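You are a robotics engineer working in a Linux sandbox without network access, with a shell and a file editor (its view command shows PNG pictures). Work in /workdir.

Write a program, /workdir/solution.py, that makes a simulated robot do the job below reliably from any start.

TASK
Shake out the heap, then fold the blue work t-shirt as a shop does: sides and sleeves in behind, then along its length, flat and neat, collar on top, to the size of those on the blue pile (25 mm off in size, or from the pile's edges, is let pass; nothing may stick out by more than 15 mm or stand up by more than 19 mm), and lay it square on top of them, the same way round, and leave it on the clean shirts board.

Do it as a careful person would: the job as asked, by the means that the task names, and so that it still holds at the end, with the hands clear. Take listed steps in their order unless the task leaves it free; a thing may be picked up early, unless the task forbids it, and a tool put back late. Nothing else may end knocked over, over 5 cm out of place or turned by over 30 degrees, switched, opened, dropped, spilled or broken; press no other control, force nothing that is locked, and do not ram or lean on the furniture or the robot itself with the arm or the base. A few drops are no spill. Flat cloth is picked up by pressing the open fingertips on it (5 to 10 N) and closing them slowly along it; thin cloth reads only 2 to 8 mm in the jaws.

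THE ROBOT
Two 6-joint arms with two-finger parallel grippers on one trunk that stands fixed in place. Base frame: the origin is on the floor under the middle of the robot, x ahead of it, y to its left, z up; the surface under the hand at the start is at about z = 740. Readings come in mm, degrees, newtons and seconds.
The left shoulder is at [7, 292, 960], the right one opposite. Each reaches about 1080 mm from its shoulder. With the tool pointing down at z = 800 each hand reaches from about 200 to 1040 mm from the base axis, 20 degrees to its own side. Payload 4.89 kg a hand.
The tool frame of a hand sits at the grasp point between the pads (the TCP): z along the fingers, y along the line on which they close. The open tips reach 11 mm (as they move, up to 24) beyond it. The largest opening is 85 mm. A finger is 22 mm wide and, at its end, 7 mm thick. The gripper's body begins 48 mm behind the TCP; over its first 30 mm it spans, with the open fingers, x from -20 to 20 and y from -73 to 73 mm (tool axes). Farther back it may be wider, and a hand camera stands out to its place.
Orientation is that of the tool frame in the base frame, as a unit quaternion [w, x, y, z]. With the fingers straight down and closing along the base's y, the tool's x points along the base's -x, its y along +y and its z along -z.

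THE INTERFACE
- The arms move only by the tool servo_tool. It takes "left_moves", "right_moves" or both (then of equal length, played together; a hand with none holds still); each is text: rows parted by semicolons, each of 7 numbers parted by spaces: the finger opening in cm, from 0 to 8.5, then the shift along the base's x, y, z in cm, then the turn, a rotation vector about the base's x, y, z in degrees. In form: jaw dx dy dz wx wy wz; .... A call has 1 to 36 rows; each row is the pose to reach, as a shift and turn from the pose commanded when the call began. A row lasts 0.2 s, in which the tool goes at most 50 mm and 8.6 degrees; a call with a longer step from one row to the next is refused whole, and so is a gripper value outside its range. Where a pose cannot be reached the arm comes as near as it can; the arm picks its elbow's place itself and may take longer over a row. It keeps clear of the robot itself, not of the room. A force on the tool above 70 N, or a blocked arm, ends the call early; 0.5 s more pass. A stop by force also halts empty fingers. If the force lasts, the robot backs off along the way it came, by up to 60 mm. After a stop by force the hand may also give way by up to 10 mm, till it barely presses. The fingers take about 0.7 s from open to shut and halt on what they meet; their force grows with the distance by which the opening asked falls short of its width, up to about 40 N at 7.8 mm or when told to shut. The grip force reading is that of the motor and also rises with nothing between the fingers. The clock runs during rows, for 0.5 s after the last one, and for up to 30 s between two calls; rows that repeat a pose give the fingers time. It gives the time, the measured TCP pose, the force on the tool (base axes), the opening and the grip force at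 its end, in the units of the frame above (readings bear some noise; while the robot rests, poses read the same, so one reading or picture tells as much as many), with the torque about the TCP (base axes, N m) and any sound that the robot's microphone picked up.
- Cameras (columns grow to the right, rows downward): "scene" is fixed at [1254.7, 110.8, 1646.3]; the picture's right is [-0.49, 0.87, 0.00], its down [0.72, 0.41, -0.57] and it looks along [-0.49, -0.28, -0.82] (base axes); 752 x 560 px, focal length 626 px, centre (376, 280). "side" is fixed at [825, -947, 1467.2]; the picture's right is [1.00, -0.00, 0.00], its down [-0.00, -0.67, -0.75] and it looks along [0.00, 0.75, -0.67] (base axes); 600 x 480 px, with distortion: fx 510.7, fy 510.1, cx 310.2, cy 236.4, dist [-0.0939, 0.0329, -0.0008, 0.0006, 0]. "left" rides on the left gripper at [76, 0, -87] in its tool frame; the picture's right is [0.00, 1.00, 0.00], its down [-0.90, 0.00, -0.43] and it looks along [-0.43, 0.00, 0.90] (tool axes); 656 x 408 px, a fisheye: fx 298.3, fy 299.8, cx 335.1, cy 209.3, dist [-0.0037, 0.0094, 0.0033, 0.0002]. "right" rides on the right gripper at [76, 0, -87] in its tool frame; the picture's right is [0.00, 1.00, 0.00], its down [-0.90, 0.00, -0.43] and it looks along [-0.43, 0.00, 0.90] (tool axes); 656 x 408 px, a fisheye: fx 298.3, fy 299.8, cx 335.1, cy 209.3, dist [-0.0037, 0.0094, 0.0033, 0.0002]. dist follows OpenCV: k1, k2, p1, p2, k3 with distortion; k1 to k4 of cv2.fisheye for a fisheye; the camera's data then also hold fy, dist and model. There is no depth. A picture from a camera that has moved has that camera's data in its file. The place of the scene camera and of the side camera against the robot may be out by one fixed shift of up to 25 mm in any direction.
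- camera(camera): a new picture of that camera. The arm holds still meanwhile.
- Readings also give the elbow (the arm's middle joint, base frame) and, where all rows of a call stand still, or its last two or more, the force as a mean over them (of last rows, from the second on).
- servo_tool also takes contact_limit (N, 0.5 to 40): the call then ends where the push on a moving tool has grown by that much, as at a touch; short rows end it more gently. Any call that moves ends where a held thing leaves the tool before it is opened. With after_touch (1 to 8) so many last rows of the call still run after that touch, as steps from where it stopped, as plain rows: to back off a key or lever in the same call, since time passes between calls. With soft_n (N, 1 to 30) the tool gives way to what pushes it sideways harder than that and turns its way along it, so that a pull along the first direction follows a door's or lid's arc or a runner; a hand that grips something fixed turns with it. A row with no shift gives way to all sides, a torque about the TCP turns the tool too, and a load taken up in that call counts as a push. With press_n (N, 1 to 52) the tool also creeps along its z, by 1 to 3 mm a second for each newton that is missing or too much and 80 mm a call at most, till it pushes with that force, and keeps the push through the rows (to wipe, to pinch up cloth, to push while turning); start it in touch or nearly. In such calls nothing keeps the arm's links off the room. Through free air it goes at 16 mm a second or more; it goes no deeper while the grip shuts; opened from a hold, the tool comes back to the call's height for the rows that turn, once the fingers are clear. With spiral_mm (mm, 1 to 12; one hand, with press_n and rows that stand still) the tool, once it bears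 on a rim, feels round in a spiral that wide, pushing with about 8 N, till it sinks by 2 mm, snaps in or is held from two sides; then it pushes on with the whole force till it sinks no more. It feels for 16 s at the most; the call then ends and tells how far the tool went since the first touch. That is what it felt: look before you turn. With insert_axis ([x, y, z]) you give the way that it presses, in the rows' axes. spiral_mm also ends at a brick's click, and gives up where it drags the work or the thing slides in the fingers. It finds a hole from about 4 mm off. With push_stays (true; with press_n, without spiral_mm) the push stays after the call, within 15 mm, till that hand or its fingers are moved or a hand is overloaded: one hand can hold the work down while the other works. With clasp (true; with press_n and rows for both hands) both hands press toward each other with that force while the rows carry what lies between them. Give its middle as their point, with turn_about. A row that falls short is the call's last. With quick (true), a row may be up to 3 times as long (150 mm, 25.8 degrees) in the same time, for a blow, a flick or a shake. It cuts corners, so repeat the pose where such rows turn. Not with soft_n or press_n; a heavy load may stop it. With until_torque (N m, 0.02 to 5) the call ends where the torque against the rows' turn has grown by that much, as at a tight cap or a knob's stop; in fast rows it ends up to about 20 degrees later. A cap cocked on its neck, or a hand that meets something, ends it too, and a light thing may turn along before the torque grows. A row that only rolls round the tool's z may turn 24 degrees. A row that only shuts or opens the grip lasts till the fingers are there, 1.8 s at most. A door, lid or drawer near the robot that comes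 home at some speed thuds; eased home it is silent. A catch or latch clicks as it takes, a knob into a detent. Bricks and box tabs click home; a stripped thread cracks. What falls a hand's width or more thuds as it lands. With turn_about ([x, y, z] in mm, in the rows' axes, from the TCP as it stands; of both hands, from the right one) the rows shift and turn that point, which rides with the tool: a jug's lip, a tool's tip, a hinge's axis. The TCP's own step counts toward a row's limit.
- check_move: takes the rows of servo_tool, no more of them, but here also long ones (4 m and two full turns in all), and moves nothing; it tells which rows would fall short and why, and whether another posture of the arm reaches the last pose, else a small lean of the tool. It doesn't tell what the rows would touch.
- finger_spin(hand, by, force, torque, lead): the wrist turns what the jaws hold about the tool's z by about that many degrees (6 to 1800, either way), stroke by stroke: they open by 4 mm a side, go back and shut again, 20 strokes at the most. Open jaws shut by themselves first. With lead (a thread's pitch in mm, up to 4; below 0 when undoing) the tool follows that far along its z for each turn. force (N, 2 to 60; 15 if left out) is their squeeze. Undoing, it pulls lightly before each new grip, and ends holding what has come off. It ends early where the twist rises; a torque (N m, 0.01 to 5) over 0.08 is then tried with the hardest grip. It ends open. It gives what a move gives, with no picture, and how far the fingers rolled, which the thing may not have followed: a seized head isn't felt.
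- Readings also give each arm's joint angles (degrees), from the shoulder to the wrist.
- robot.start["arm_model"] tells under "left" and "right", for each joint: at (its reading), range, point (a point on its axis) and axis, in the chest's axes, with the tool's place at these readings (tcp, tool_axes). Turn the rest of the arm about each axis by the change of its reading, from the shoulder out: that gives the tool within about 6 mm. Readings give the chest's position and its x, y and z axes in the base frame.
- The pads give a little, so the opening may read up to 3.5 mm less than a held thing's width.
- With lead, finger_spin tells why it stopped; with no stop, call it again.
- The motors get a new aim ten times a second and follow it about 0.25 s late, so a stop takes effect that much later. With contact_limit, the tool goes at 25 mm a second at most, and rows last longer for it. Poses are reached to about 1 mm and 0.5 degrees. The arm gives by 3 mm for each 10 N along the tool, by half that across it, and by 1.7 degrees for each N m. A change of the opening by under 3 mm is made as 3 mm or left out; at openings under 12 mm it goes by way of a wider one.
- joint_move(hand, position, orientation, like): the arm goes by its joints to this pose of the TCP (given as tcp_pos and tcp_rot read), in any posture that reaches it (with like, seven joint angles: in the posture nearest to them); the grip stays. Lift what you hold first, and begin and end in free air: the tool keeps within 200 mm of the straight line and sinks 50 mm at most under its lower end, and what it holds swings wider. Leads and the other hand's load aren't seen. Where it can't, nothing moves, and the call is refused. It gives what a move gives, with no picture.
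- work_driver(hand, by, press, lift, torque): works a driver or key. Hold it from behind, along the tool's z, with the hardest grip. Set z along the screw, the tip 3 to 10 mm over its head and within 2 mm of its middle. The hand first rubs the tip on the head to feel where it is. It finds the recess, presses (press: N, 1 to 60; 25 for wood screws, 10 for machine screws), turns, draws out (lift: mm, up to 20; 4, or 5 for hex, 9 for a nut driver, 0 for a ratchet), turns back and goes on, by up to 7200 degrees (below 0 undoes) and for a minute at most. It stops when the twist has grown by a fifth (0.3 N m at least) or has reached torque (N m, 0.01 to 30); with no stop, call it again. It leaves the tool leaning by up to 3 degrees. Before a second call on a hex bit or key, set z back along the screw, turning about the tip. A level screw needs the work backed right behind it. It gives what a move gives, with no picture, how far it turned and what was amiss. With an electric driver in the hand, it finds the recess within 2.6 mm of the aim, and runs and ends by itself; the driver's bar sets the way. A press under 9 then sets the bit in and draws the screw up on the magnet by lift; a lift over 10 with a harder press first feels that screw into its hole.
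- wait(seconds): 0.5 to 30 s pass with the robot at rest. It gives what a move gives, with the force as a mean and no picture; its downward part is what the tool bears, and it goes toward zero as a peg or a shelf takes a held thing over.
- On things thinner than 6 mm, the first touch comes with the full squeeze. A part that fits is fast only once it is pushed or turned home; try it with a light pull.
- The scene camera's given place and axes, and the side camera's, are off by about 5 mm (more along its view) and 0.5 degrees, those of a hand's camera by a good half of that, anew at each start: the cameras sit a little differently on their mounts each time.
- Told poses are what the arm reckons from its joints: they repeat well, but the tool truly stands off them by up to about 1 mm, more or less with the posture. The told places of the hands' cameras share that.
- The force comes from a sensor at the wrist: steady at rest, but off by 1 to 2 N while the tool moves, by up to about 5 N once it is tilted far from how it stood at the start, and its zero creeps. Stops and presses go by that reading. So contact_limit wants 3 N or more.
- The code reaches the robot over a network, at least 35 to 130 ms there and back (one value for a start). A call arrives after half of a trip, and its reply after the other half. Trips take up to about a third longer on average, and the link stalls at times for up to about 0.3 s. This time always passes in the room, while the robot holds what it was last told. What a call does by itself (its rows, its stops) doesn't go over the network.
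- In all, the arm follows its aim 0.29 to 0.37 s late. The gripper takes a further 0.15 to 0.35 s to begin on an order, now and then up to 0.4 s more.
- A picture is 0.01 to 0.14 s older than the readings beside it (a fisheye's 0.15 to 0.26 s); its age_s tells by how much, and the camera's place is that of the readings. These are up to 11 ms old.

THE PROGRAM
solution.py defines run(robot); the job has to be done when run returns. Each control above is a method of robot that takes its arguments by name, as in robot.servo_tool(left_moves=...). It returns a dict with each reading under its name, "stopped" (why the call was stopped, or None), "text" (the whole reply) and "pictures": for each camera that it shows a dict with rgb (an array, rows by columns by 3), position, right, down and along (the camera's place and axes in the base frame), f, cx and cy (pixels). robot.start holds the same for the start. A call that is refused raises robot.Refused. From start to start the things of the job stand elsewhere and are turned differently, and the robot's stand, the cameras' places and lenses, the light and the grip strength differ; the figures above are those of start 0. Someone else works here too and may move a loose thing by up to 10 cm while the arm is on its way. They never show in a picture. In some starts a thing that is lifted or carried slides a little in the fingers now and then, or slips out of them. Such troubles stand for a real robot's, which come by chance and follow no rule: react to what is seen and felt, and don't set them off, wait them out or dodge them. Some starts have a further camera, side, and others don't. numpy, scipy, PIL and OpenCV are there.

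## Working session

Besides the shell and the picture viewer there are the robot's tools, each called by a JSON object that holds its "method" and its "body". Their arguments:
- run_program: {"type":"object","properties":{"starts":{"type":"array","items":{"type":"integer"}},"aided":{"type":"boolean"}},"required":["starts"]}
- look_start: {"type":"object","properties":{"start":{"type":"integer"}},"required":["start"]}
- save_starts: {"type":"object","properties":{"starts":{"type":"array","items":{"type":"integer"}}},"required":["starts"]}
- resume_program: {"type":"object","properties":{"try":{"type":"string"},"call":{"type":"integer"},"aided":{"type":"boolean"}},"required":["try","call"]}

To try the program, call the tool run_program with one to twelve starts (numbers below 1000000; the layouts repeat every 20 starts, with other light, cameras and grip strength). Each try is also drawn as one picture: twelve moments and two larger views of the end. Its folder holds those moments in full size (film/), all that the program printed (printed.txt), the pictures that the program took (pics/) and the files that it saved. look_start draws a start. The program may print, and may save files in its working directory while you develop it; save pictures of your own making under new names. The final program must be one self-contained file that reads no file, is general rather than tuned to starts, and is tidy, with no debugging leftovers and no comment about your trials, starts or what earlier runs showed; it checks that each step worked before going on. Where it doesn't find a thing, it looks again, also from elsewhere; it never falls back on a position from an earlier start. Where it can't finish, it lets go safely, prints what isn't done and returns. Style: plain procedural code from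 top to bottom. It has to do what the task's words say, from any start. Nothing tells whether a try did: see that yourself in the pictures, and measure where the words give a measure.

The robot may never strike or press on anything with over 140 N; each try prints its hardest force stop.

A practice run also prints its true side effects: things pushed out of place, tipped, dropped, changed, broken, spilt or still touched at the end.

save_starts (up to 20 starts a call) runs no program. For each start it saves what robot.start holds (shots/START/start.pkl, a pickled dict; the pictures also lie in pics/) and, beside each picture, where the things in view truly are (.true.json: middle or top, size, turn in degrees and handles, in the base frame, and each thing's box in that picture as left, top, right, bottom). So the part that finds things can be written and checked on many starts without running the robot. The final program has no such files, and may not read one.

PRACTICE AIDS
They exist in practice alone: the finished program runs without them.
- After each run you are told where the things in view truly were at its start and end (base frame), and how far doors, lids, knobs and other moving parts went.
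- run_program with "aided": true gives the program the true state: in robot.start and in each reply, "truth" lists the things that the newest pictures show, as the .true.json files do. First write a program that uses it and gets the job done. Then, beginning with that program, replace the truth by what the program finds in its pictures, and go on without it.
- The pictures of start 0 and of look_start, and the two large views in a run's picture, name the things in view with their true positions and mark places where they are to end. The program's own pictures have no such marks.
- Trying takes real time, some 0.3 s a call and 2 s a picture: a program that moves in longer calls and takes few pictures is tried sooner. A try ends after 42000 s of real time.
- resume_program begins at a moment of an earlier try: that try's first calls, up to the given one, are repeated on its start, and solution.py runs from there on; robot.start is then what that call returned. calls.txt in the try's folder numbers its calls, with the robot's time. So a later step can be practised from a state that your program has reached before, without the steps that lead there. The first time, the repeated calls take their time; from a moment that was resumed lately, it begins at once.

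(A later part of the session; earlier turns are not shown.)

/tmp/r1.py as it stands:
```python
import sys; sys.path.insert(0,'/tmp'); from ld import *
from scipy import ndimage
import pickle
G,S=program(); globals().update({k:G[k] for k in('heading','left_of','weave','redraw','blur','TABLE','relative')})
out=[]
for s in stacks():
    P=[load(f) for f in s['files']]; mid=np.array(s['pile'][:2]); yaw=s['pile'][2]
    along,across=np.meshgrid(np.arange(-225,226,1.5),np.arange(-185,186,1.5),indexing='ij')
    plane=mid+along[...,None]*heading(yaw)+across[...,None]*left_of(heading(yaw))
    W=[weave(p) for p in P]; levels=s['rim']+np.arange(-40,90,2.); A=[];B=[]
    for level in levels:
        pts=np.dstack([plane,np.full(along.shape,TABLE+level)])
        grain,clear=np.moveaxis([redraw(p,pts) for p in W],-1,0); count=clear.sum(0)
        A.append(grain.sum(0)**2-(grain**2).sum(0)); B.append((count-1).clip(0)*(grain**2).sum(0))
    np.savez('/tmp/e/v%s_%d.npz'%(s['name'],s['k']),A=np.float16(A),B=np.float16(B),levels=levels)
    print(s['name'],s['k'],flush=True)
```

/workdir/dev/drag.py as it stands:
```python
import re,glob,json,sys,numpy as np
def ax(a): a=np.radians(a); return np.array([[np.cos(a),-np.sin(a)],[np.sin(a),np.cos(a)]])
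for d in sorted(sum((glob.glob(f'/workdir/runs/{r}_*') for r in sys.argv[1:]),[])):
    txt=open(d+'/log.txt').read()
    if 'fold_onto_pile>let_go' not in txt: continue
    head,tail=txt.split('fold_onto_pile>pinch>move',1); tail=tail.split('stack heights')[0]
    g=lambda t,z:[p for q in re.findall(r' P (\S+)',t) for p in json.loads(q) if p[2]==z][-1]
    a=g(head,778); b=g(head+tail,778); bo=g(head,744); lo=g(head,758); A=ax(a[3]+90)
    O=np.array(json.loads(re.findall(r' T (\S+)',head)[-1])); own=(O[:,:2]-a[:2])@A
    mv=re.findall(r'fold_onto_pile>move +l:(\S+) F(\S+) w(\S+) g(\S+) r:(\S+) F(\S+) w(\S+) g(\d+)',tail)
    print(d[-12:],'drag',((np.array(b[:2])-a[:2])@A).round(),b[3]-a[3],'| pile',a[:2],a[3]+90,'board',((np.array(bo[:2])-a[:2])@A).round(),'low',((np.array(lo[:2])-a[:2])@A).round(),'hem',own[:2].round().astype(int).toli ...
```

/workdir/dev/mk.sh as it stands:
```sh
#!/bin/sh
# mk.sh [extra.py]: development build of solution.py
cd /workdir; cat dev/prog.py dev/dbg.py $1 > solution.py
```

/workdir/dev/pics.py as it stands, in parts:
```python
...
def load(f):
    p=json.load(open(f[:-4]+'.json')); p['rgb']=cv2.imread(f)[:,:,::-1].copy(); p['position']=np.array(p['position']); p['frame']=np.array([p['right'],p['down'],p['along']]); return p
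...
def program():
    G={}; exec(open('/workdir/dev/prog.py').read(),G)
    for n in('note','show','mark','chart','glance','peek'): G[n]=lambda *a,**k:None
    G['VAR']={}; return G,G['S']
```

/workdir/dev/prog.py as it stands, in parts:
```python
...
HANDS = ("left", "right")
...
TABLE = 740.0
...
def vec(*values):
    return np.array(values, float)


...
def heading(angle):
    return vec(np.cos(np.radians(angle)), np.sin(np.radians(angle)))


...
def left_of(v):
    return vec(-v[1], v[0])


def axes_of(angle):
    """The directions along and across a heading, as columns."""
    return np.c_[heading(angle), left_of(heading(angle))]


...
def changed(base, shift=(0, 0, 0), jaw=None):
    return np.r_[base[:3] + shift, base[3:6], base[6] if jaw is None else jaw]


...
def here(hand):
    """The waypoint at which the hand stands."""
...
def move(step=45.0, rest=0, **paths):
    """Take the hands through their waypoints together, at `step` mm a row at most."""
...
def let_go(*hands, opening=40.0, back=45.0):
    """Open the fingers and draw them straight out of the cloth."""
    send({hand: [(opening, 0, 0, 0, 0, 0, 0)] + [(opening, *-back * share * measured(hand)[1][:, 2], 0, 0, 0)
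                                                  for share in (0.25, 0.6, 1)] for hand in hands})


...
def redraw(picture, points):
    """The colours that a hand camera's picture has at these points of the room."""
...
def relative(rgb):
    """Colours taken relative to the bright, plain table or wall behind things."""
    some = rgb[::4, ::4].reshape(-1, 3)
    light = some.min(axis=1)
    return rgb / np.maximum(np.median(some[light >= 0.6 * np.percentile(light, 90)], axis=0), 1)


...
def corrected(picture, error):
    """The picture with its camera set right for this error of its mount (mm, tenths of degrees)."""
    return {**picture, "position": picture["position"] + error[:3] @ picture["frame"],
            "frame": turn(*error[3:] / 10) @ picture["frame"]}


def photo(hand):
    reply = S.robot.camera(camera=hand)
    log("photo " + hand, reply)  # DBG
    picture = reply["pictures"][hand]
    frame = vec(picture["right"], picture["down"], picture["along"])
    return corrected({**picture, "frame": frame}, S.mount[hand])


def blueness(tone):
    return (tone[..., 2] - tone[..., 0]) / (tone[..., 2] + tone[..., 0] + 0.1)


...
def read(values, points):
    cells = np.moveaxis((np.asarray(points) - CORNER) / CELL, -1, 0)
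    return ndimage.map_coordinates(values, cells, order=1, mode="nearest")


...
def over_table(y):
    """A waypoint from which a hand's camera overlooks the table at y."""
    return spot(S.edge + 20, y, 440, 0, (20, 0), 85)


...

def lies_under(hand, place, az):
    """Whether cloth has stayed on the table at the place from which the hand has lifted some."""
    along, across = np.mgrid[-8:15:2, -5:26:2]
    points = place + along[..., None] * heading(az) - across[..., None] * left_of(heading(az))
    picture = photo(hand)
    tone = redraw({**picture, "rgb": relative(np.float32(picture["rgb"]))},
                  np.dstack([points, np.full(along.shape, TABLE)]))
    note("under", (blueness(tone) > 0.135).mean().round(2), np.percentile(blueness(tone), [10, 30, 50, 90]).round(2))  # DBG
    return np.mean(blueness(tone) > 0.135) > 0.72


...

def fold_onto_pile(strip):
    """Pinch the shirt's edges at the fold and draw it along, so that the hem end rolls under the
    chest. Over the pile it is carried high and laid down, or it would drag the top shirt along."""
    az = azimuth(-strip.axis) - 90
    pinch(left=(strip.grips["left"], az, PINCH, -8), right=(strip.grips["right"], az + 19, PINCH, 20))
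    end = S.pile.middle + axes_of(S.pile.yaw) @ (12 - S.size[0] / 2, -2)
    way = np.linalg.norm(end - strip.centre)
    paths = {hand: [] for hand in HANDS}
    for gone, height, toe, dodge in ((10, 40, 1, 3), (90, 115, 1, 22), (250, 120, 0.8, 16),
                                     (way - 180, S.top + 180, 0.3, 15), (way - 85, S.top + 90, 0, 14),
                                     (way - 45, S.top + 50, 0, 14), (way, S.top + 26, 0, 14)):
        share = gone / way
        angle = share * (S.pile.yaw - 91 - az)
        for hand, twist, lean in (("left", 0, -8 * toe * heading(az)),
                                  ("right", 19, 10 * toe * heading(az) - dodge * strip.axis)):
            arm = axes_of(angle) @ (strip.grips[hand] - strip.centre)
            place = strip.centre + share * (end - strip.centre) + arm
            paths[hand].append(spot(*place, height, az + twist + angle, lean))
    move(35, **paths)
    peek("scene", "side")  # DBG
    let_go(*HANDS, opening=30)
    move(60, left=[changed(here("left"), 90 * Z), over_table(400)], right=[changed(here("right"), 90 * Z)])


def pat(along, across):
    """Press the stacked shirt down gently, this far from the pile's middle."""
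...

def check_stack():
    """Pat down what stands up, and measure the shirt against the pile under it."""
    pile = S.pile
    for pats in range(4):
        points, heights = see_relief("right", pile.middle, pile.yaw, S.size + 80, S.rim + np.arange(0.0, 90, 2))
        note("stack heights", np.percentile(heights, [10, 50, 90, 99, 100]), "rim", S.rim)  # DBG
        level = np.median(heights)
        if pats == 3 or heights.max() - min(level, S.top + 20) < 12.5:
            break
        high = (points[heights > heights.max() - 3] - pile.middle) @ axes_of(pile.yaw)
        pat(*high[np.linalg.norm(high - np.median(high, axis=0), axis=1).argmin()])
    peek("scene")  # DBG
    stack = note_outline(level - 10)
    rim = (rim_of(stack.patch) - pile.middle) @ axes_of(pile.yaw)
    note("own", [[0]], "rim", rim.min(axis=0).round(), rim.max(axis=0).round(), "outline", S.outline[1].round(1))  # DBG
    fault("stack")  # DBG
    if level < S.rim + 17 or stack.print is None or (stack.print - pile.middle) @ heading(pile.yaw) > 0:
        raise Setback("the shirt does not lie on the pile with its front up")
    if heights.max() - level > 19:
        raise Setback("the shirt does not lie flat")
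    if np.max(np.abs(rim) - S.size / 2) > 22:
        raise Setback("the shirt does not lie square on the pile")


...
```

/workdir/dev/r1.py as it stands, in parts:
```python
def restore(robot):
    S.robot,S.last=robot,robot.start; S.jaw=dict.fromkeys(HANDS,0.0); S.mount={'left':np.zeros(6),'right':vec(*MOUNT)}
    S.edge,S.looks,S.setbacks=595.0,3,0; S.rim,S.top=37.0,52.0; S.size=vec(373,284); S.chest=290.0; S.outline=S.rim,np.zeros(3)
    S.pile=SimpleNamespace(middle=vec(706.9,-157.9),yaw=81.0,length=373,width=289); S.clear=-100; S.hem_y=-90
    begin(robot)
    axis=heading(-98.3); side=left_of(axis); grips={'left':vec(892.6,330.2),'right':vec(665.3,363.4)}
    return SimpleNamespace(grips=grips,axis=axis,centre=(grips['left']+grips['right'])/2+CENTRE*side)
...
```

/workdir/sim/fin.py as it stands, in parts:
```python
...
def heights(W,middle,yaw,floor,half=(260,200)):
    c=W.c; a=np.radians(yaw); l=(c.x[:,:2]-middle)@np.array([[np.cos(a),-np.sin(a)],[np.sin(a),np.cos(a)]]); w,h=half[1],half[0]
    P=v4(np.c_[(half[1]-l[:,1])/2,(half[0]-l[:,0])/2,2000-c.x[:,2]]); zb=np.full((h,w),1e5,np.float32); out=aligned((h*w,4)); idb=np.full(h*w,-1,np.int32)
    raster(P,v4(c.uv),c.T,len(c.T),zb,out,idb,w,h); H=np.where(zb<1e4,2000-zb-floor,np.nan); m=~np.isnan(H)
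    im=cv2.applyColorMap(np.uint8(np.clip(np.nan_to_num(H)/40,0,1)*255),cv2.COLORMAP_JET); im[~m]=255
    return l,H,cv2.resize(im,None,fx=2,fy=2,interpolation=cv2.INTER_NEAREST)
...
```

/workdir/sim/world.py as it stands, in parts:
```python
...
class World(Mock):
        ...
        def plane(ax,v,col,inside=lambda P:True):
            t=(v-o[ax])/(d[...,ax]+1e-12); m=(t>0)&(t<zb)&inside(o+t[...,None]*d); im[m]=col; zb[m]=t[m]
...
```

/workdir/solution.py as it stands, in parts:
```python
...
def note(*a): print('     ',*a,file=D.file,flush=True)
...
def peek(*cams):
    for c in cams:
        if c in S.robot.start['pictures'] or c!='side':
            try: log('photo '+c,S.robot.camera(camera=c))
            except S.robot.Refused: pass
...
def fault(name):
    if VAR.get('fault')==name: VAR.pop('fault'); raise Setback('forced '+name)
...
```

```bash
cd /workdir; cat dev/fin2.py; python3 dev/fin2.py 017 2>&1 | cut -c1-330 | tail -30; python3 dev/drag.py 015 016 017 | cut -c1-230
```

```text
"""fin2.py RUN: true final geometry from aided logs, with the last overhead map and height chart"""
import sys,re,glob,json,cv2,numpy as np
def ax(a): a=np.radians(a); return np.array([[np.cos(a),-np.sin(a)],[np.sin(a),np.cos(a)]])
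tiles=[]
for d in sorted(glob.glob(f'/workdir/runs/{sys.argv[1]}_*')):
    txt=open(d+'/log.txt').read()
    if ' own [[' not in txt: continue
    head,tail=txt.rsplit(' own [[',1)
    P=[json.loads(p) for p in re.findall(r' P (\S+)',head)]; top=[p for q in P for p in q if p[2]==778][-1]; mid=np.array(top[:2],float); yaw=top[3]+90
    T=re.findall(r' T (\S+) (\S+) (\S+) (\[.*?\]) (.*)',head)[-1]; C=(np.array(json.loads(T[4]))[:,:2]-mid)@ax(yaw); O=np.array(json.loads(T[0])); own=(O[:,:2]-mid)@ax(yaw)
    Tend=re.findall(r' T (\S+) (\S+) (\S+) ',txt)[-1]
    print(d[-3:],'top',T[2],Tend[2],'corners',C.round().astype(int).tolist(),'own',np.c_[own,O[:,2]].round().astype(int).tolist())
    print('     ',tail.split('\n')[0][4:],'|',[ (h.split()[-1].strip('].'),h.split()[1]) for h in re.findall(r'stack heights \[([^\]]*)\]',head)],re.findall(r'\] rim (\S+)',head)[-1],re.findall(r'pat \[([^\]]*)\]',head))
    n=int(re.findall(r'(\d+) photo right',head)[-1]); f=glob.glob(d+f'/map*_{n:03d}.png')[0]
    im=cv2.imread(f)[::-1,::-1]; along,across=np.meshgrid(np.arange(225,-226,-1.),np.arange(185,-186,-1.),indexing='ij')
    pl=(mid+np.dstack([along,across])@ax(yaw).T-(480,-760))/2.5
    t=cv2.remap(np.ascontiguousarray(im),np.float32(pl[...,1]),np.float32(pl[...,0]),cv2.INTER_CUBIC)
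    cv2.rectangle(t,(185-143,225-186),(185+143,225+186),(0,255,0),1)
    for p in C: cv2.circle(t,(int(185-p[1]),int(225-p[0])),3,(0,0,255),-1)
    for p in own: cv2.circle(t,(int(185-p[1]),int(225-p[0])),3,(255,255,255),-1)
    hi=cv2.resize(cv2.imread([h for h in sorted(glob.glob(d+'/high*.png'))][-1]),(371,451))
    t=np.vstack([t,hi]).copy(); cv2.putText(t,f'{d[-3:]} top {T[2]}',(3,18),0,.7,(0,0,255),2); tiles.append(cv2.resize(t,None,fx=.75,fy=.75,interpolation=cv2.INTER_AREA))
tiles+=[np.zeros_like(tiles[0])]*(-len(tiles)%6)
cv2.imwrite('/workdir/v/a.png',np.vstack([np.hstack(tiles[i:i+6]) for i in range(0,len(tiles),6)]))
402 top 823.0 823.0 corners [[148, 137], [-170, 132], [-175, -146], [164, -141]] own [[100, 118, 800], [120, -56, 797], [54, 7, 794], [85, -60, 803], [178, -18, 790]]
      rim [-184. -160.] [186. 144.] outline [-3.9 -5.6 -1. ] | [('85', '71.'), ('81', '71.')] 35.0 [' 30. 112.']
403 top 820.0 1378.0 corners [[154, 154], [-186, 141], [-168, -139], [162, -124]] own [[100, 74, 795], [106, -62, 797], [49, 43, 794], [66, -53, 802], [175, 8, 790]]
      rim [-191. -147.] [191. 158.] outline [-7.7  5.   1. ] | [('81', '63.'), ('75', '63.')] 31.0 ['-134. -110.']
406 top 820.0 1696.0 corners [[147, 133], [-183, 130], [-175, -139], [154, -135]] own [[116, 56, 795], [123, -39, 799], [34, 52, 797], [53, -69, 811], [162, -14, 790]]
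      rim [-187. -146.] [174. 147.] outline [-6.9  0.7 -0.1] | [('79', '71.')] 37.0 []
409 top 820.0 820.0 corners [[155, 115], [-185, 126], [-179, -135], [154, -138]] own [[113, 45, 794], [114, -48, 799], [38, 42, 796], [57, -79, 813], [164, -30, 790]]
      rim [-189. -155.] [174. 139.] outline [-8.  -5.7 -1.5] | [('79', '71.')] 33.0 []
410 top 821.0 785.0 corners [[140, 141], [-188, 135], [-186, -135], [153, -128]] own [[103, 39, 795], [103, -41, 798], [42, 51, 798], [58, -50, 803], [159, -19, 790]]
      rim [-192. -152.] [176. 150.] outline [-11.   -1.9  -0.3] | [('83', '73.')] 41.0 []
413 top 822.0 822.0 corners [[161, 160], [-170, 135], [-154, -142], [170, -137]] own [[121, 65, 794], [136, -56, 800], [73, 35, 793], [78, -49, 804], [193, 16, 782]]
      rim [-191. -145.] [180. 161.] outline [-7.5  7.7  0.7] | [('83', '71.'), ('83', '71.'), ('83', '71.'), ('83', '71.')] 35.0 ['-130.   91.', '-133. -101.', '-130.   89.']
414 top 822.0 822.0 corners [[150, 145], [-187, 135], [-170, -134], [166, -125]] own [[99, 42, 796], [115, -36, 797], [42, 72, 798], [69, -59, 812], [171, -1, 790]]
      rim [-193. -138.] [185. 155.] outline [-9.9  7.5  1.5] | [('81', '69.')] 35.0 []
416 top 821.0 821.0 corners [[174, 132], [-178, 121], [-163, -155], [196, -119]] own [[108, 54, 794], [103, -75, 798], [59, 42, 798], [84, -65, 805], [191, -11, 782]]
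      rim [-193. -153.] [175. 144.] outline [-10.8  -6.   -1.7] | [('83', '73.')] 37.0 []
417 top 820.0 820.0 corners [[149, 127], [-183, 132], [-176, -145], [152, -154]] own [[109, 56, 794], [118, -21, 798], [38, 23, 793], [57, -67, 804], [161, -32, 790]]
      rim [-187. -153.] [178. 143.] outline [-7.2 -2.8  0.2] | [('81', '71.')] 39.0 []
418 top 822.0 821.0 corners [[144, 132], [-184, 130], [-178, -134], [146, -136]] own [[132, 50, 793], [125, -32, 798], [39, 46, 798], [50, -75, 807], [158, -10, 790]]
      rim [-185. -146.] [174. 146.] outline [-5.8  0.6  0.1] | [('85', '71.'), ('85', '69.'), ('79', '69.')] 39.0 ['-122.  -29.', '109. 125.']
419 top 820.0 877.0 corners [[148, 145], [-178, 145], [-177, -136], [161, -127]] own [[96, 59, 794], [95, -44, 797], [48, 33, 793], [64, -56, 802], [173, -12, 790]]
      rim [-195. -153.] [183. 150.] outline [-14.5  -0.6  -1.8] | [('83', '69.'), ('79', '69.')] 35.0 ['-136. -113.']
015_start263 drag [0. 0.] 0 | pile [696, -176] 82 board [ 9. -5.] low [ 17. -11.] hem [[213, 25], [225, -26]] neck [881.   8.] ('685', '-97.6') 54.0 3
015_start264 drag [0. 0.] 0 | pile [698, -169] 81 board [ 9. -4.] low [17. -9.] hem [[207, 61], [225, -43]] neck [875.  17.] ('690', '-98.5') 48.0 1
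015_start268 drag [0. 0.] 0 | pile [706, -169] 82 board [ 9. -4.] low [ 17. -10.] hem [[218, 44], [220, -20]] neck [873.   9.] ('681', '-97.4') 42.0 3
015_start269 drag [0. 0.] 0 | pile [697, -163] 80 board [ 9. -5.] low [17. -7.] hem [[214, 41], [225, -51]] neck [871.  39.] ('680', '-99.4') 50.0 1
015_start271 drag [0. 0.] 0 | pile [702, -164] 81 board [ 9. -5.] low [ 17. -10.] hem [[209, 53], [222, -47]] neck [869.  16.] ('678', '-98.3') 46.0 3
015_start272 drag [0. 0.] 0 | pile [710, -166] 82 board [ 9. -4.] low [ 17. -10.] hem [[210, 34], [220, -19]] neck [879.   6.] ('686', '-97.8') 56.0 1
015_start273 drag [0. 0.] 0 | pile [710, -171] 82 board [ 9. -4.] low [ 17. -10.] hem [[208, 32], [221, -13]] neck [877.  11.] ('686', '-97.2') 54.0 1
015_start274 drag [0. 0.] 0 | pile [711, -166] 82 board [ 9. -4.] low [ 17. -11.] hem [[206, 52], [221, -27]] neck [877.  15.] ('686', '-97.3') 46.0 3
015_start276 drag [-1. -0.] 0 | pile [700, -166] 82 board [ 8. -4.] low [ 16. -10.] hem [[207, 28], [218, -16]] neck [871.   4.] ('676', '-97.8') 50.0 3
015_start277 drag [0. 0.] 0 | pile [707, -168] 83 board [ 9. -4.] low [ 16. -11.] hem [[207, 30], [218, -25]] neck [875.  -9.] ('684', '-96.9') 48.0 1
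016_start280 drag [-1. -0.] 0 | pile [713, -177] 84 board [ 7. -4.] low [ 16. -12.] hem [[219, 44], [217, -14]] neck [880. -25.] ('686', '-96.5') 50.0 1
016_start281 drag [-2.  1.] 0 | pile [708, -165] 83 board [ 9. -4.] low [ 16. -10.] hem [[214, 31], [213, -27]] neck [875.  -6.] ('677', '-96.8') 46.0 1
016_start282 drag [0. 0.] 0 | pile [702, -164] 81 board [ 9. -4.] low [16. -8.] hem [[208, 63], [238, -58]] neck [876.  21.] ('691', '-98.6') 55.0 1
016_start283 drag [-1. -0.] 0 | pile [707, -183] 83 board [ 8. -4.] low [ 16. -11.] hem [[215, 28], [220, -14]] neck [879.  -6.] ('685', '-97.1') 56.0 1
016_start284 drag [0. 0.] 0 | pile [698, -170] 82 board [ 8. -4.] low [ 16. -10.] hem [[211, 38], [221, -21]] neck [877.   3.] ('687', '-97.9') 48.0 1
016_start285 drag [0. 0.] 0 | pile [700, -165] 81 board [ 9. -5.] low [17. -9.] hem [[209, 75], [231, -53]] neck [875.  19.] ('682', '-98.5') 44.0 1
016_start287 drag [0. 0.] 0 | pile [714, -165] 81 board [ 8. -4.] low [16. -9.] hem [[207, 76], [225, -45]] neck [869.  20.] ('688', '-98.0') 54.0 1
016_start288 drag [0. 0.] 0 | pile [705, -167] 82 board [ 9. -4.] low [ 17. -10.] hem [[215, 50], [223, -36]] neck [877.  -4.] ('680', '-97.5') 50.0 1
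016_start290 drag [-1. -0.] 0 | pile [707, -168] 83 board [ 8. -5.] low [ 16. -11.] hem [[209, 34], [217, -10]] neck [873. -10.] ('678', '-97.2') 52.0 1
016_start291 drag [-2.  1.] -1 | pile [701, -169] 82 board [ 8. -4.] low [ 16. -10.] hem [[209, 67], [228, -34]] neck [877.   6.] ('686', '-98.1') 46.0 1
016_start295 drag [0. 0.] 0 | pile [699, -169] 81 board [ 8. -4.] low [17. -9.] hem [[213, 63], [229, -25]] neck [881.  24.] ('692', '-98.3') 56.0 1
016_start299 drag [0. 0.] 0 | pile [705, -171] 82 board [ 8. -4.] low [ 17. -11.] hem [[215, 29], [222, -10]] neck [881.  15.] ('686', '-97.4') 58.0 1
017_start402 drag [0. 0.] 0 | pile [705, -168] 82 board [ 9. -4.] low [ 17. -10.] hem [[231, 123], [224, -42]] neck [873.  14.] ('681', '-97.4') 50.0 1
017_start403 drag [ 0. -1.] 0 | pile [689, -166] 81 board [ 8. -5.] low [16. -9.] hem [[212, 62], [227, -55]] neck [877.  18.] ('688', '-98.7') 46.0 1
017_start406 drag [0. 0.] 0 | pile [709, -175] 82 board [ 8. -4.] low [ 17. -10.] hem [[207, 58], [220, -42]] neck [875.   9.] ('688', '-97.6') 52.0 1
017_start409 drag [0. 0.] 0 | pile [718, -169] 83 board [ 9. -4.] low [ 16. -10.] hem [[208, 51], [216, -38]] neck [874.  -5.] ('685', '-96.9') 48.0 1
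017_start410 drag [ 0. -1.] 0 | pile [708, -174] 83 board [ 9. -4.] low [ 17. -12.] hem [[213, 35], [223, -32]] neck [880.  -4.] ('687', '-96.5') 56.0 1
017_start413 drag [-20.   2.] -2 | pile [698, -162] 81 board [ 9. -4.] low [16. -8.] hem [[212, 64], [231, -56]] neck [876.  26.] ('686', '-98.6') 50.0 1
017_start414 drag [0. 0.] 0 | pile [706, -174] 83 board [ 9. -4.] low [ 17. -11.] hem [[210, 34], [220, -35]] neck [877.  -0.] ('684', '-96.7') 50.0 1
017_start416 drag [-16.   3.] -4 | pile [704, -158] 81 board [ 9. -5.] low [16. -9.] hem [[208, 68], [221, -61]] neck [871.  15.] ('675', '-98.3') 52.0 1
017_start417 drag [0. 0.] 0 | pile [705, -176] 83 board [ 9. -4.] low [ 18. -12.] hem [[212, 52], [218, -19]] neck [877.  -8.] ('685', '-96.2') 54.0 1
017_start418 drag [0. 0.] 0 | pile [705, -172] 82 board [ 8. -4.] low [ 17. -10.] hem [[207, 50], [224, -27]] neck [874.  10.] ('689', '-97.8') 54.0 1
017_start419 drag [ 0. -1.] 0 | pile [696, -165] 81 board [ 8. -5.] low [ 16. -10.] hem [[212, 54], [230, -33]] neck [882.  24.] ('687', '-98.1') 50.0 1
```

```bash
cd /workdir; ls runs/018_start416/pics | tail -14; cat runs/018_start416/pics/144_right.json; cat dev/pics.py
```

```text
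143_scene.json
143_scene.png
144_right.json
144_right.png
146_scene.json
146_scene.png
147_right.json
147_right.png
{"position": [500.6, -304.7, 944.1], "right": [-0.1608, 0.9611, 0.2245], "down": [0.8776, 0.0351, 0.4783], "along": [0.4517, 0.2739, -0.849], "f": 298.3, "cx": 335.1, "cy": 209.3, "fy": 299.8, "dist": [-0.0037, 0.0094, 0.0033, 0.0002], "model": "fisheye", "age_s": 0.187}"""pics.py: the saved pictures of a run, each with the log line of the move before it"""
import glob,json,re,cv2,numpy as np
def load(f):
    p=json.load(open(f[:-4]+'.json')); p['rgb']=cv2.imread(f)[:,:,::-1].copy(); p['position']=np.array(p['position']); p['frame']=np.array([p['right'],p['down'],p['along']]); return p
def listing(d):
    F=[f for f in sorted(glob.glob(d+'/pics/*.png')) if '/000_' not in f]; out=[]; last=''; it=iter(F)
    for l in open(d+'/log.txt'):
        m=re.match(r'\s*(\d+) photo (\w+)',l)
        if m:
            f=next(it,None)
            if f is None: break
            assert f.endswith(m[2]+'.png'),(f,l); out.append((int(m[1]),last,f))
        elif re.match(r'\s*\d+ \[',l): last=l.split('] ')[1].split(' ')[0]
    return out
def program():
    G={}; exec(open('/workdir/dev/prog.py').read(),G)
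    for n in('note','show','mark','chart','glance','peek'): G[n]=lambda *a,**k:None
    G['VAR']={}; return G,G['S']
```

View /workdir/runs/018_start416/pics/144_right.png

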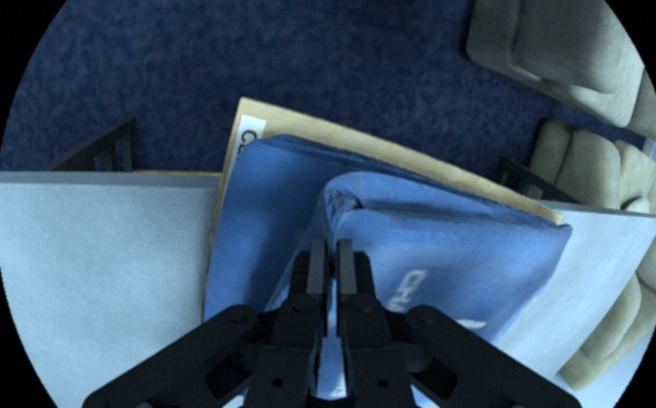

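```bash
cd /workdir; cat > /tmp/t.py <<'E'
import sys; sys.path.insert(0,'dev')
from pics import *
G,S=program(); globals().update({k:v for k,v in G.items() if not k.startswith('__')})
p=corrected(load('runs/018_start416/pics/144_right.png'),np.array((1.1,0.4,0.5,0.9,-2.1,0.7)))
mid=vec(706.9,-157.9); yaw=81.; L=373
along,across=np.mgrid[-60:40:1.,-20:150:1.]
pts=mid+np.dstack([along-L/2,across])@axes_of(yaw).T
tone=redraw({**p,'rgb':relative(np.float32(p['rgb']))},np.dstack([pts,np.full(along.shape,TABLE+37)]))
b=blueness(tone)
for c in range(0,150,10): print(c,along[(b[:,c+20]>0.135).argmax(),0],b[::8,c+20].round(2), tone[::16,c+20,2].round(2))
cv2.imwrite('v/a.png',cv2.resize(np.uint8(np.clip(tone[::-1,::-1,::-1]*180,0,255)),None,fx=4,fy=4))
E
python3 /tmp/t.py
```

```text
0 1.0 [0.02 0.02 0.02 0.02 0.02 0.02 0.03 0.04 0.29 0.3  0.25 0.1  0.1 ] [1.05 1.   0.95 0.81 0.77 0.52 0.13]
10 2.0 [0.01 0.02 0.01 0.02 0.02 0.01 0.03 0.02 0.27 0.3  0.29 0.28 0.36] [1.07 1.04 0.95 0.86 0.81 0.8  0.34]
20 3.0 [0.02 0.02 0.02 0.01 0.02 0.01 0.02 0.02 0.29 0.29 0.29 0.27 0.34] [1.03 1.02 0.99 0.88 0.76 0.8  0.37]
30 3.0 [0.02 0.02 0.02 0.01 0.01 0.01 0.01 0.03 0.26 0.3  0.3  0.29 0.35] [1.01 1.03 0.99 0.88 0.73 0.8  0.36]
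40 3.0 [0.02 0.02 0.02 0.02 0.02 0.02 0.02 0.03 0.26 0.31 0.3  0.3  0.31] [0.99 0.97 0.99 0.86 0.71 0.79 0.4 ]
50 4.0 [0.01 0.02 0.02 0.02 0.02 0.02 0.02 0.03 0.22 0.3  0.31 0.3  0.33] [0.97 0.94 0.92 0.84 0.66 0.76 0.52]
60 5.0 [0.01 0.02 0.02 0.02 0.03 0.02 0.03 0.04 0.1  0.32 0.32 0.34 0.33] [0.94 0.93 0.85 0.83 0.54 0.77 0.56]
70 5.0 [0.02 0.02 0.02 0.03 0.03 0.04 0.03 0.03 0.   0.33 0.33 0.32 0.32] [0.93 0.87 0.83 0.78 0.43 0.74 0.61]
80 6.0 [ 0.02  0.02  0.03  0.03  0.04  0.03  0.03  0.03 -0.11  0.33  0.34  0.33
  0.33] [0.89 0.82 0.79 0.73 0.37 0.67 0.56]
90 7.0 [ 0.02  0.02  0.03  0.03  0.04  0.03  0.03  0.04 -0.17  0.34  0.36  0.35
  0.36] [0.82 0.81 0.75 0.7  0.36 0.56 0.48]
100 7.0 [ 0.07 -0.03  0.03  0.04  0.04  0.04  0.04  0.04 -0.19  0.36  0.38  0.37
  0.36] [0.36 0.63 0.57 0.52 0.36 0.53 0.43]
110 -56.0 [ 0.11  0.29  0.26  0.23  0.21  0.21  0.09 -0.2  -0.2   0.33  0.34  0.35
  0.35] [0.23 0.25 0.27 0.23 0.35 0.67 0.53]
120 -56.0 [ 0.07  0.24  0.2   0.26  0.17  0.16  0.33  0.29 -0.2   0.33  0.34  0.34
  0.35] [0.2  0.27 0.3  0.24 0.4  0.78 0.66]
130 -60.0 [ 0.17  0.2   0.25  0.25  0.25  0.25  0.2   0.23 -0.2   0.14  0.34  0.34
  0.34] [0.13 0.32 0.31 0.29 0.51 0.82 0.8 ]
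140 -60.0 [ 0.19  0.24  0.24  0.21  0.25  0.23  0.29  0.23 -0.21 -0.06 -0.07 -0.02
  0.31] [0.35 0.31 0.27 0.25 0.71 0.95 0.55]
```

View /workdir/v/a.png

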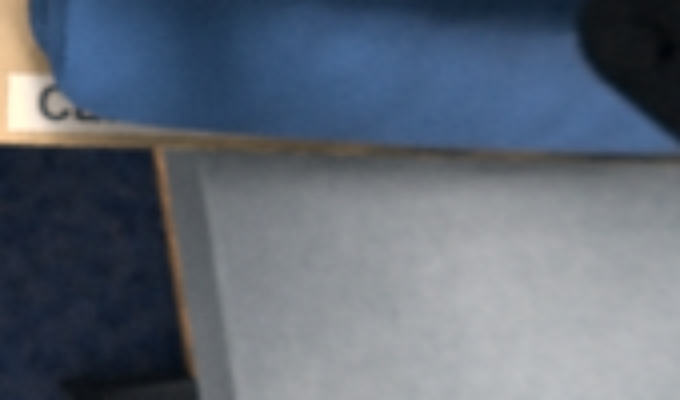

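```bash
cd /workdir; cp dev/prog.py dev/prog_017.py; python3 - <<'E'
s=open('dev/prog.py').read()
def rep(a,b):
    global s
    assert s.count(a)==1,(s.count(a),a); s=s.replace(a,b)
rep('''def lies_under(hand, place, az):
    """Whether cloth has stayed on the table at the place from which the hand has lifted some."""
    along, across = np.mgrid[-8:15:2, -5:26:2]
    points = place + along[..., None] * heading(az) - across[..., None] * left_of(heading(az))
    picture = photo(hand)
    tone = redraw({**picture, "rgb": relative(np.float32(picture["rgb"]))},
                  np.dstack([points, np.full(along.shape, TABLE)]))
    note("under", (blueness(tone) > 0.135).mean().round(2), np.percentile(blueness(tone), [10, 30, 50, 90]).round(2))  # DBG
    return np.mean(blueness(tone) > 0.135) > 0.72
''','''def blue_at(hand, points, level):
    """Whether the hand's camera, from where it is, sees cloth at these points of a level plane."""
    picture = photo(hand)
    tone = redraw({**picture, "rgb": relative(np.float32(picture["rgb"]))},
                  np.dstack([points, np.full(points.shape[:2], TABLE + level)]))
    return blueness(tone) > 0.135


def lies_under(hand, place, az):
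    """Whether cloth has stayed on the table at the place from which the hand has lifted some."""
    along, across = np.mgrid[-8:15:2, -5:26:2]
    return blue_at(hand, place + np.dstack([along, -across]) @ axes_of(az).T, 0).mean() > 0.72


def top_shirt_slide():
    """How far the pile's top shirt has been dragged along, by its fold end under the right hand."""
    along, across = np.mgrid[-40:20, 0:51:10]
    points = S.pile.middle + np.dstack([along - S.size[0] / 2, across]) @ axes_of(S.pile.yaw).T
    slide = 4 - np.median(along[blue_at("right", points, S.rim).argmax(axis=0), 0])
    note("slide", slide)  # DBG
    return min(slide, 22) if 7 < slide < 40 else 0.0
''')
rep('''    chest. Over the pile it is carried high and laid down, or it would drag the top shirt along."""''',
'''    chest. Over the pile it is carried high and laid down, so as not to drag the top shirt along.
    If that one slides all the same, the fold follows it; returns by how much."""''')
rep('''    move(35, **paths)
    peek("scene", "side")  # DBG
    let_go(*HANDS, opening=30)
    move(60, left=[changed(here("left"), 90 * Z), over_table(400)], right=[changed(here("right"), 90 * Z)])
''','''    move(35, rest=2, **{hand: path[:-1] for hand, path in paths.items()})
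    slide = top_shirt_slide()
    move(35, **{hand: [changed(path[-1], np.r_[-slide * heading(S.pile.yaw), 0])] for hand, path in paths.items()})
    peek("scene", "side")  # DBG
    let_go(*HANDS, opening=30)
    move(60, left=[changed(here("left"), 90 * Z), over_table(400)], right=[changed(here("right"), 90 * Z)])
    return slide
''')
rep('''def check_stack():
    """Pat down what stands up, and measure the shirt against the pile under it."""
    pile = S.pile
''','''def check_stack(slide):
    """Pat down the pinched corner and whatever else stands up, and measure the shirt against the
    pile, whose top shirt has slid by so much."""
    pile = S.pile
    for back, inward in ((28, 28), (73, 28), (51, 73)):
        pat(back - S.size[0] / 2, S.size[1] / 2 - inward)
''')
rep('''    fault("stack")  # DBG
''','''    fault("stack")  # DBG
    rise, overhang = heights.max() - level, np.maximum(rim - S.size / 2, -rim - S.size / 2 - (slide, 0)).max()
    print(f"On the pile the shirt stands up by {rise:.0f} mm and overhangs by {overhang:.0f} mm at most.")
''')
rep("    if heights.max() - level > 19:","    if rise > 19:")
rep("    if np.max(np.abs(rim) - S.size / 2) > 22:","    if overhang > 22:")
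rep('''        fold_onto_pile(strip)
        on_pile = True
        check_stack()
''','''        slide = fold_onto_pile(strip)
        on_pile = True
        check_stack(slide)
''')
open('dev/prog.py','w').write(s)
E
cat > dev/e2.py <<'E'
def work(robot):
    strip=restore(robot)
    global pinch, top_shirt_slide
    pinch=lambda **k:None
    plain=top_shirt_slide
    top_shirt_slide=lambda:plain()+22
    slide=fold_onto_pile(strip); check_stack(slide)
E
sh dev/mk.sh "dev/r1.py dev/e2.py"; python3 -c "import ast;ast.parse(open('solution.py').read())"
```

```text
(no output)
```

{"method": "resume_program", "body": {"try": "017_start416", "call": 112, "aided": true}}

```text
start 416: the program ran to its end; ended at 291 s after 37 calls; force stops 0; side effects: shirts board was pushed out of place; picture: runs/020_start416/film.png
truly, at the start (base frame, mm): clean shirts board top [865.0, -338.0, 781.0], turned -101.0 degrees; blue work t-shirt middle [823.0, 37.0, 784.0], its own corners (two of the hem, then the upper outer ends) [[917.0, 45.0, 743.0], [813.0, 19.0, 742.0], [904.0, 162.0, 752.0], [892.0, -22.0, 741.0]], the middle of its top edge [714.0, 69.0, 744.0], 12% lying open; folded work t-shirt middle [858.0, -332.0, 778.0], turned -100.0 degrees; folded work t-shirt middle [872.0, -343.0, 758.0], turned -102.0 degrees
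truly, at the end (base frame, mm): clean shirts board top [710.0, -150.0, 781.0], turned -11.0 degrees; blue work t-shirt middle [705.0, -205.0, 799.0], its own corners (two of the hem, then the upper outer ends) [[669.0, -81.0, 794.0], [792.0, -114.0, 798.0], [667.0, -131.0, 796.0], [777.0, -130.0, 806.0]], the middle of its top edge [751.0, -10.0, 790.0], 30% lying open; folded work t-shirt middle [704.0, -160.0, 778.0], turned -10.0 degrees; folded work t-shirt middle [715.0, -144.0, 758.0], turned -12.0 degrees; clean shirts board middle [710.0, -150.0, 744.0], turned -11.0 degrees
On the pile the shirt stands up by 10 mm and overhangs by 12 mm at most.
```

```bash
cd /workdir; cat runs/020_start416/log.txt | grep -v "  T " | cut -c1-220 | head -60; python3 dev/fin2.py 020 | cut -c1-300
```

```text
      020_start416 {} 14:29:11
  1 [  201s t=244.3] fold_onto_pile>move  l:[804,-306,100,-10,23,-23] F[1.1,0.9,-0.3] w3.2 g36 r:[579,-267,101,9,2,14] F[-0.2,0.8,-0.4] w2.9 g16
  2 photo right
         P [[710,-150,781,-11],[704,-160,778,-10],[715,-144,758,-12],[710,-150,744,-11]]
      slide 1.0
  3 [  240s t=245.8] fold_onto_pile>move  l:[795,-373,79,-10,33,-36] F[1.0,0.8,0.5] w3.2 g36 r:[568,-333,78,9,2,14] F[0.3,0.8,0.8] w2.9 g16
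  4 photo scene
  5 [  290s t=248.1] fold_onto_pile>let_go  l:[772,-348,108,-10,33,-36] F[1.8,-0.2,0.0] w30.2 g0 r:[567,-344,122,9,2,14] F[0.3,0.6,0.2] w29.9 g0
  6 [  301s t=252.0] fold_onto_pile>move {'quick': True} l:[614,400,441,0,21,0] F[1.3,0.5,0.1] w85.3 g0 r:[567,-344,212,9,2,14] F[0.3,0.2,0.5] w29.9 g0
      pat [-158.  114.]
  7 [  304s t=253.9] check_stack>pat>move {'quick': True} l:[615,400,440,0,20,0] F[1.4,0.9,-0.3] w85.3 g0 r:[570,-296,107,81,0,0] F[-0.1,0.2,-0.2] w24.1 g0
  8 [  347s t=256.9] check_stack>pat {'contact_limit': 7} l:[615,400,440,0,20,0] F[1.3,0.4,-0.1] w85.3 g0 r:[570,-296,58,81,0,0] F[-1.0,0.1,3.1] w24.1 g0 stopped in row 2 (right hand): the force on the tool changed by as
  9 [  369s t=258.0] check_stack>pat>move  l:[615,399,440,0,20,0] F[1.2,0.2,-0.6] w85.3 g0 r:[569,-297,127,81,0,0] F[-0.2,0.3,0.0] w24.1 g0
      pat [-114.  114.]
 10 [  371s t=259.1] check_stack>pat>move {'quick': True} l:[615,400,440,0,20,0] F[0.9,0.0,0.0] w85.3 g0 r:[577,-251,107,81,0,0] F[0.1,-0.1,-0.1] w24.1 g0
 11 [  418s t=262.1] check_stack>pat {'contact_limit': 7} l:[615,400,440,0,20,0] F[0.7,1.0,-0.5] w85.3 g0 r:[577,-252,57,81,0,0] F[-0.7,0.6,2.8] w24.1 g0 stopped in row 2 (right hand): the force on the tool changed by as
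 12 [  441s t=263.1] check_stack>pat>move  l:[615,400,440,0,20,0] F[1.2,0.9,-0.2] w85.3 g0 r:[577,-252,127,81,0,0] F[0.1,0.1,-0.9] w24.1 g0
      pat [-136.   69.]
 13 [  444s t=264.2] check_stack>pat>move {'quick': True} l:[615,400,440,0,20,0] F[1.2,0.8,-0.4] w85.3 g0 r:[618,-281,107,81,0,0] F[0.2,0.4,-0.2] w24.1 g0
 14 [  484s t=267.3] check_stack>pat {'contact_limit': 7} l:[615,400,440,0,20,0] F[1.3,0.9,-0.1] w85.3 g0 r:[619,-281,58,81,0,0] F[-0.4,0.2,3.3] w24.1 g0 stopped in row 2 (right hand): the force on the tool changed by as
 15 [  508s t=268.3] check_stack>pat>move  l:[615,400,440,0,20,0] F[1.0,0.9,-0.2] w85.3 g0 r:[618,-281,127,81,0,0] F[-0.4,0.4,-0.4] w24.1 g0
 16 [  512s t=270.2] see_relief>close_views>move {'quick': True} l:[615,400,440,0,20,0] F[1.3,0.6,-0.3] w85.3 g0 r:[763,-151,291,81,0,0] F[-0.4,0.1,-0.3] w85.3 g0
 17 photo right
 18 [  517s t=271.7] see_relief>close_views>move {'quick': True} l:[615,399,440,0,20,0] F[0.8,0.7,-0.3] w85.3 g0 r:[655,-135,291,81,0,0] F[0.2,0.2,0.0] w85.3 g0
 19 photo right
 20 [  521s t=273.2] see_relief>close_views>move {'quick': True} l:[615,400,440,0,20,0] F[1.2,0.8,-0.1] w85.3 g0 r:[633,-273,291,81,0,0] F[-0.5,0.3,-0.4] w85.3 g0
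 21 photo right
 22 [  525s t=274.8] see_relief>close_views>move {'quick': True} l:[615,400,440,0,20,0] F[1.5,0.8,-0.2] w85.3 g0 r:[742,-290,291,81,0,0] F[0.3,0.4,-0.3] w85.3 g0
 23 photo right
      stack heights [57. 71. 79. 81. 85.] rim 37.0
      pat [-32. 118.]
 24 [  532s t=277.4] check_stack>pat>move {'quick': True} l:[615,400,440,0,20,0] F[0.7,1.2,-0.4] w85.3 g0 r:[589,-171,107,81,0,0] F[-0.6,0.2,-0.2] w23.8 g0
 25 [  580s t=280.4] check_stack>pat {'contact_limit': 7} l:[615,400,440,0,20,0] F[0.8,1.2,-0.3] w85.3 g0 r:[590,-171,58,81,0,0] F[-0.1,1.9,3.8] w23.8 g0 stopped in row 2 (right hand): the force on the tool changed by as
 26 [  602s t=281.5] check_stack>pat>move  l:[615,400,440,0,20,0] F[1.2,0.9,-0.3] w85.3 g0 r:[590,-171,127,81,0,0] F[-0.3,1.0,-0.5] w23.8 g0
 27 [  605s t=283.4] see_relief>close_views>move {'quick': True} l:[615,400,440,0,20,0] F[1.2,0.5,-0.2] w85.3 g0 r:[763,-151,291,81,0,0] F[-0.5,0.4,-0.5] w85.3 g0
 28 photo right
 29 [  608s t=284.9] see_relief>close_views>move {'quick': True} l:[615,400,440,0,20,0] F[1.3,0.7,-0.3] w85.3 g0 r:[655,-134,291,81,0,0] F[-0.2,0.5,-0.5] w85.3 g0
 30 photo right
 31 [  611s t=286.4] see_relief>close_views>move {'quick': True} l:[615,399,440,0,20,0] F[0.7,0.8,-0.4] w85.3 g0 r:[633,-274,291,81,0,0] F[-0.3,-0.1,-0.7] w85.3 g0
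 32 photo right
 33 [  615s t=287.9] see_relief>close_views>move {'quick': True} l:[615,400,440,0,20,0] F[1.1,0.8,-0.2] w85.3 g0 r:[742,-290,290,81,0,0] F[-0.3,0.5,-0.3] w85.3 g0
 34 photo right
      stack heights [57. 71. 79. 81. 81.] rim 37.0
 35 photo scene
 36 [  622s t=290.5] note_outline>see_pile>move {'quick': True} l:[615,400,440,0,20,0] F[1.0,0.8,-0.7] w85.3 g0 r:[687,-202,410,90,0,0] F[0.2,-0.1,-0.4] w85.3 g0
 37 photo right
      pile 61 [ 708.9 -191.4] 79.2 373 292 [ 688.5888  -236.93886]
      own [[0]] rim [-219. -154.] [164. 144.] outline [-32.8  -7.2  -1.8]
      end 14:39:35 cpu 2.4
416 top 820.0 820.0 corners [[141, 125], [-206, 131], [-211, -146], [150, -127]] own [[72, 48, 794], [61, -79, 798], [22, 41, 796], [42, -67, 806], [156, -20, 790]]
      rim [-219. -154.] [164. 144.] outline [-32.8  -7.2  -1.8] | [('85', '71.'), ('81', '71.')] 37.0 ['-158.  114.', '-114.  114.', '-136.   69.', '-32. 118.']
```

View /workdir/runs/020_start416/film.png

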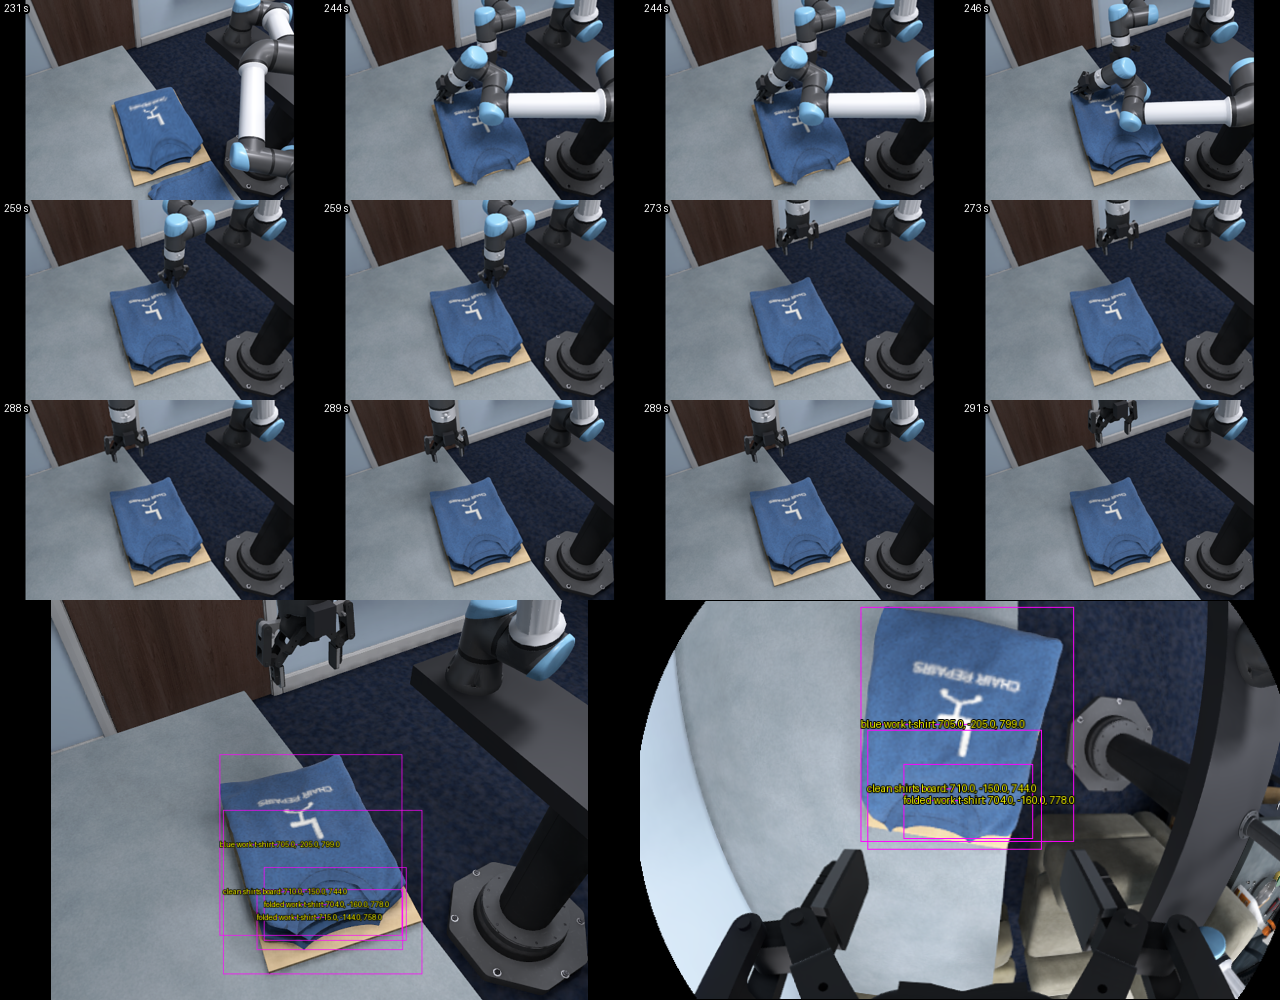

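```bash
cd /workdir; (TAG=p timeout 550 python3 -u sim/go.py 3 a flat "dict(limit=330)" 2>&1 | tail -5 | cut -c1-200; grep -E "slide|SETBACK|NOT DONE|Traceback|Error" /tmp/w/p_start3/log.txt | cut -c1-200) ; python3 - <<'E'
import ast,builtins
src=open('/tmp/final.py').read(); t=ast.parse(src)
defined={n.name for n in t.body if isinstance(n,(ast.FunctionDef,ast.ClassDef))}
for n in t.body:
    if isinstance(n,ast.Assign):
        for x in ast.walk(n):
            if isinstance(x,ast.Name) and isinstance(x.ctx,ast.Store): defined.add(x.id)
used={x.id for x in ast.walk(t) if isinstance(x,ast.Name) and isinstance(x.ctx,ast.Load)}
stored={x.id for x in ast.walk(t) if isinstance(x,ast.Name) and isinstance(x.ctx,ast.Store)}|{a.arg for x in ast.walk(t) if isinstance(x,ast.arguments) for a in x.args+x.kwonlyargs+[y for y in (x.vararg,x.kwarg) if y]}|{n.name for n in ast.walk(t) if isinstance(n,(ast.FunctionDef,ast.ExceptHandler))}
print('unused',defined-used); print('undefined',used-defined-stored-set(dir(builtins)))
for f in t.body:
    if isinstance(f,ast.FunctionDef):
        st={x.id for x in ast.walk(f) if isinstance(x,ast.Name) and isinstance(x.ctx,ast.Store)}|{a.arg for a in f.args.args}
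        ld={x.id for x in ast.walk(f) if isinstance(x,ast.Name) and isinstance(x.ctx,ast.Load)}
        if st-ld-{'_'}: print(f.name,st-ld-{'_'})
E
```

```text
Another try: the shirt does not lie on the pile with its front up.
clasp gaps [32.2, 23.8]
clasp gaps [28.6, 27.4]
WARN call 176 of 4 rows {('right', 'reach'): (823, 3)} {'right': [645.0, -136.0, 1343.0]}
t 332 board [ 909. -338.   16.] along -85.0 327.0 across 200.0 763.0 top 795.0 real 307
      slide -2.0
      SETBACK the shirt does not lie on the pile with its front up
unused {'run', 'X'}
undefined {'Rotation', 'ndimage', 'cv2', 'least_squares', 'np', 'SimpleNamespace'}
```

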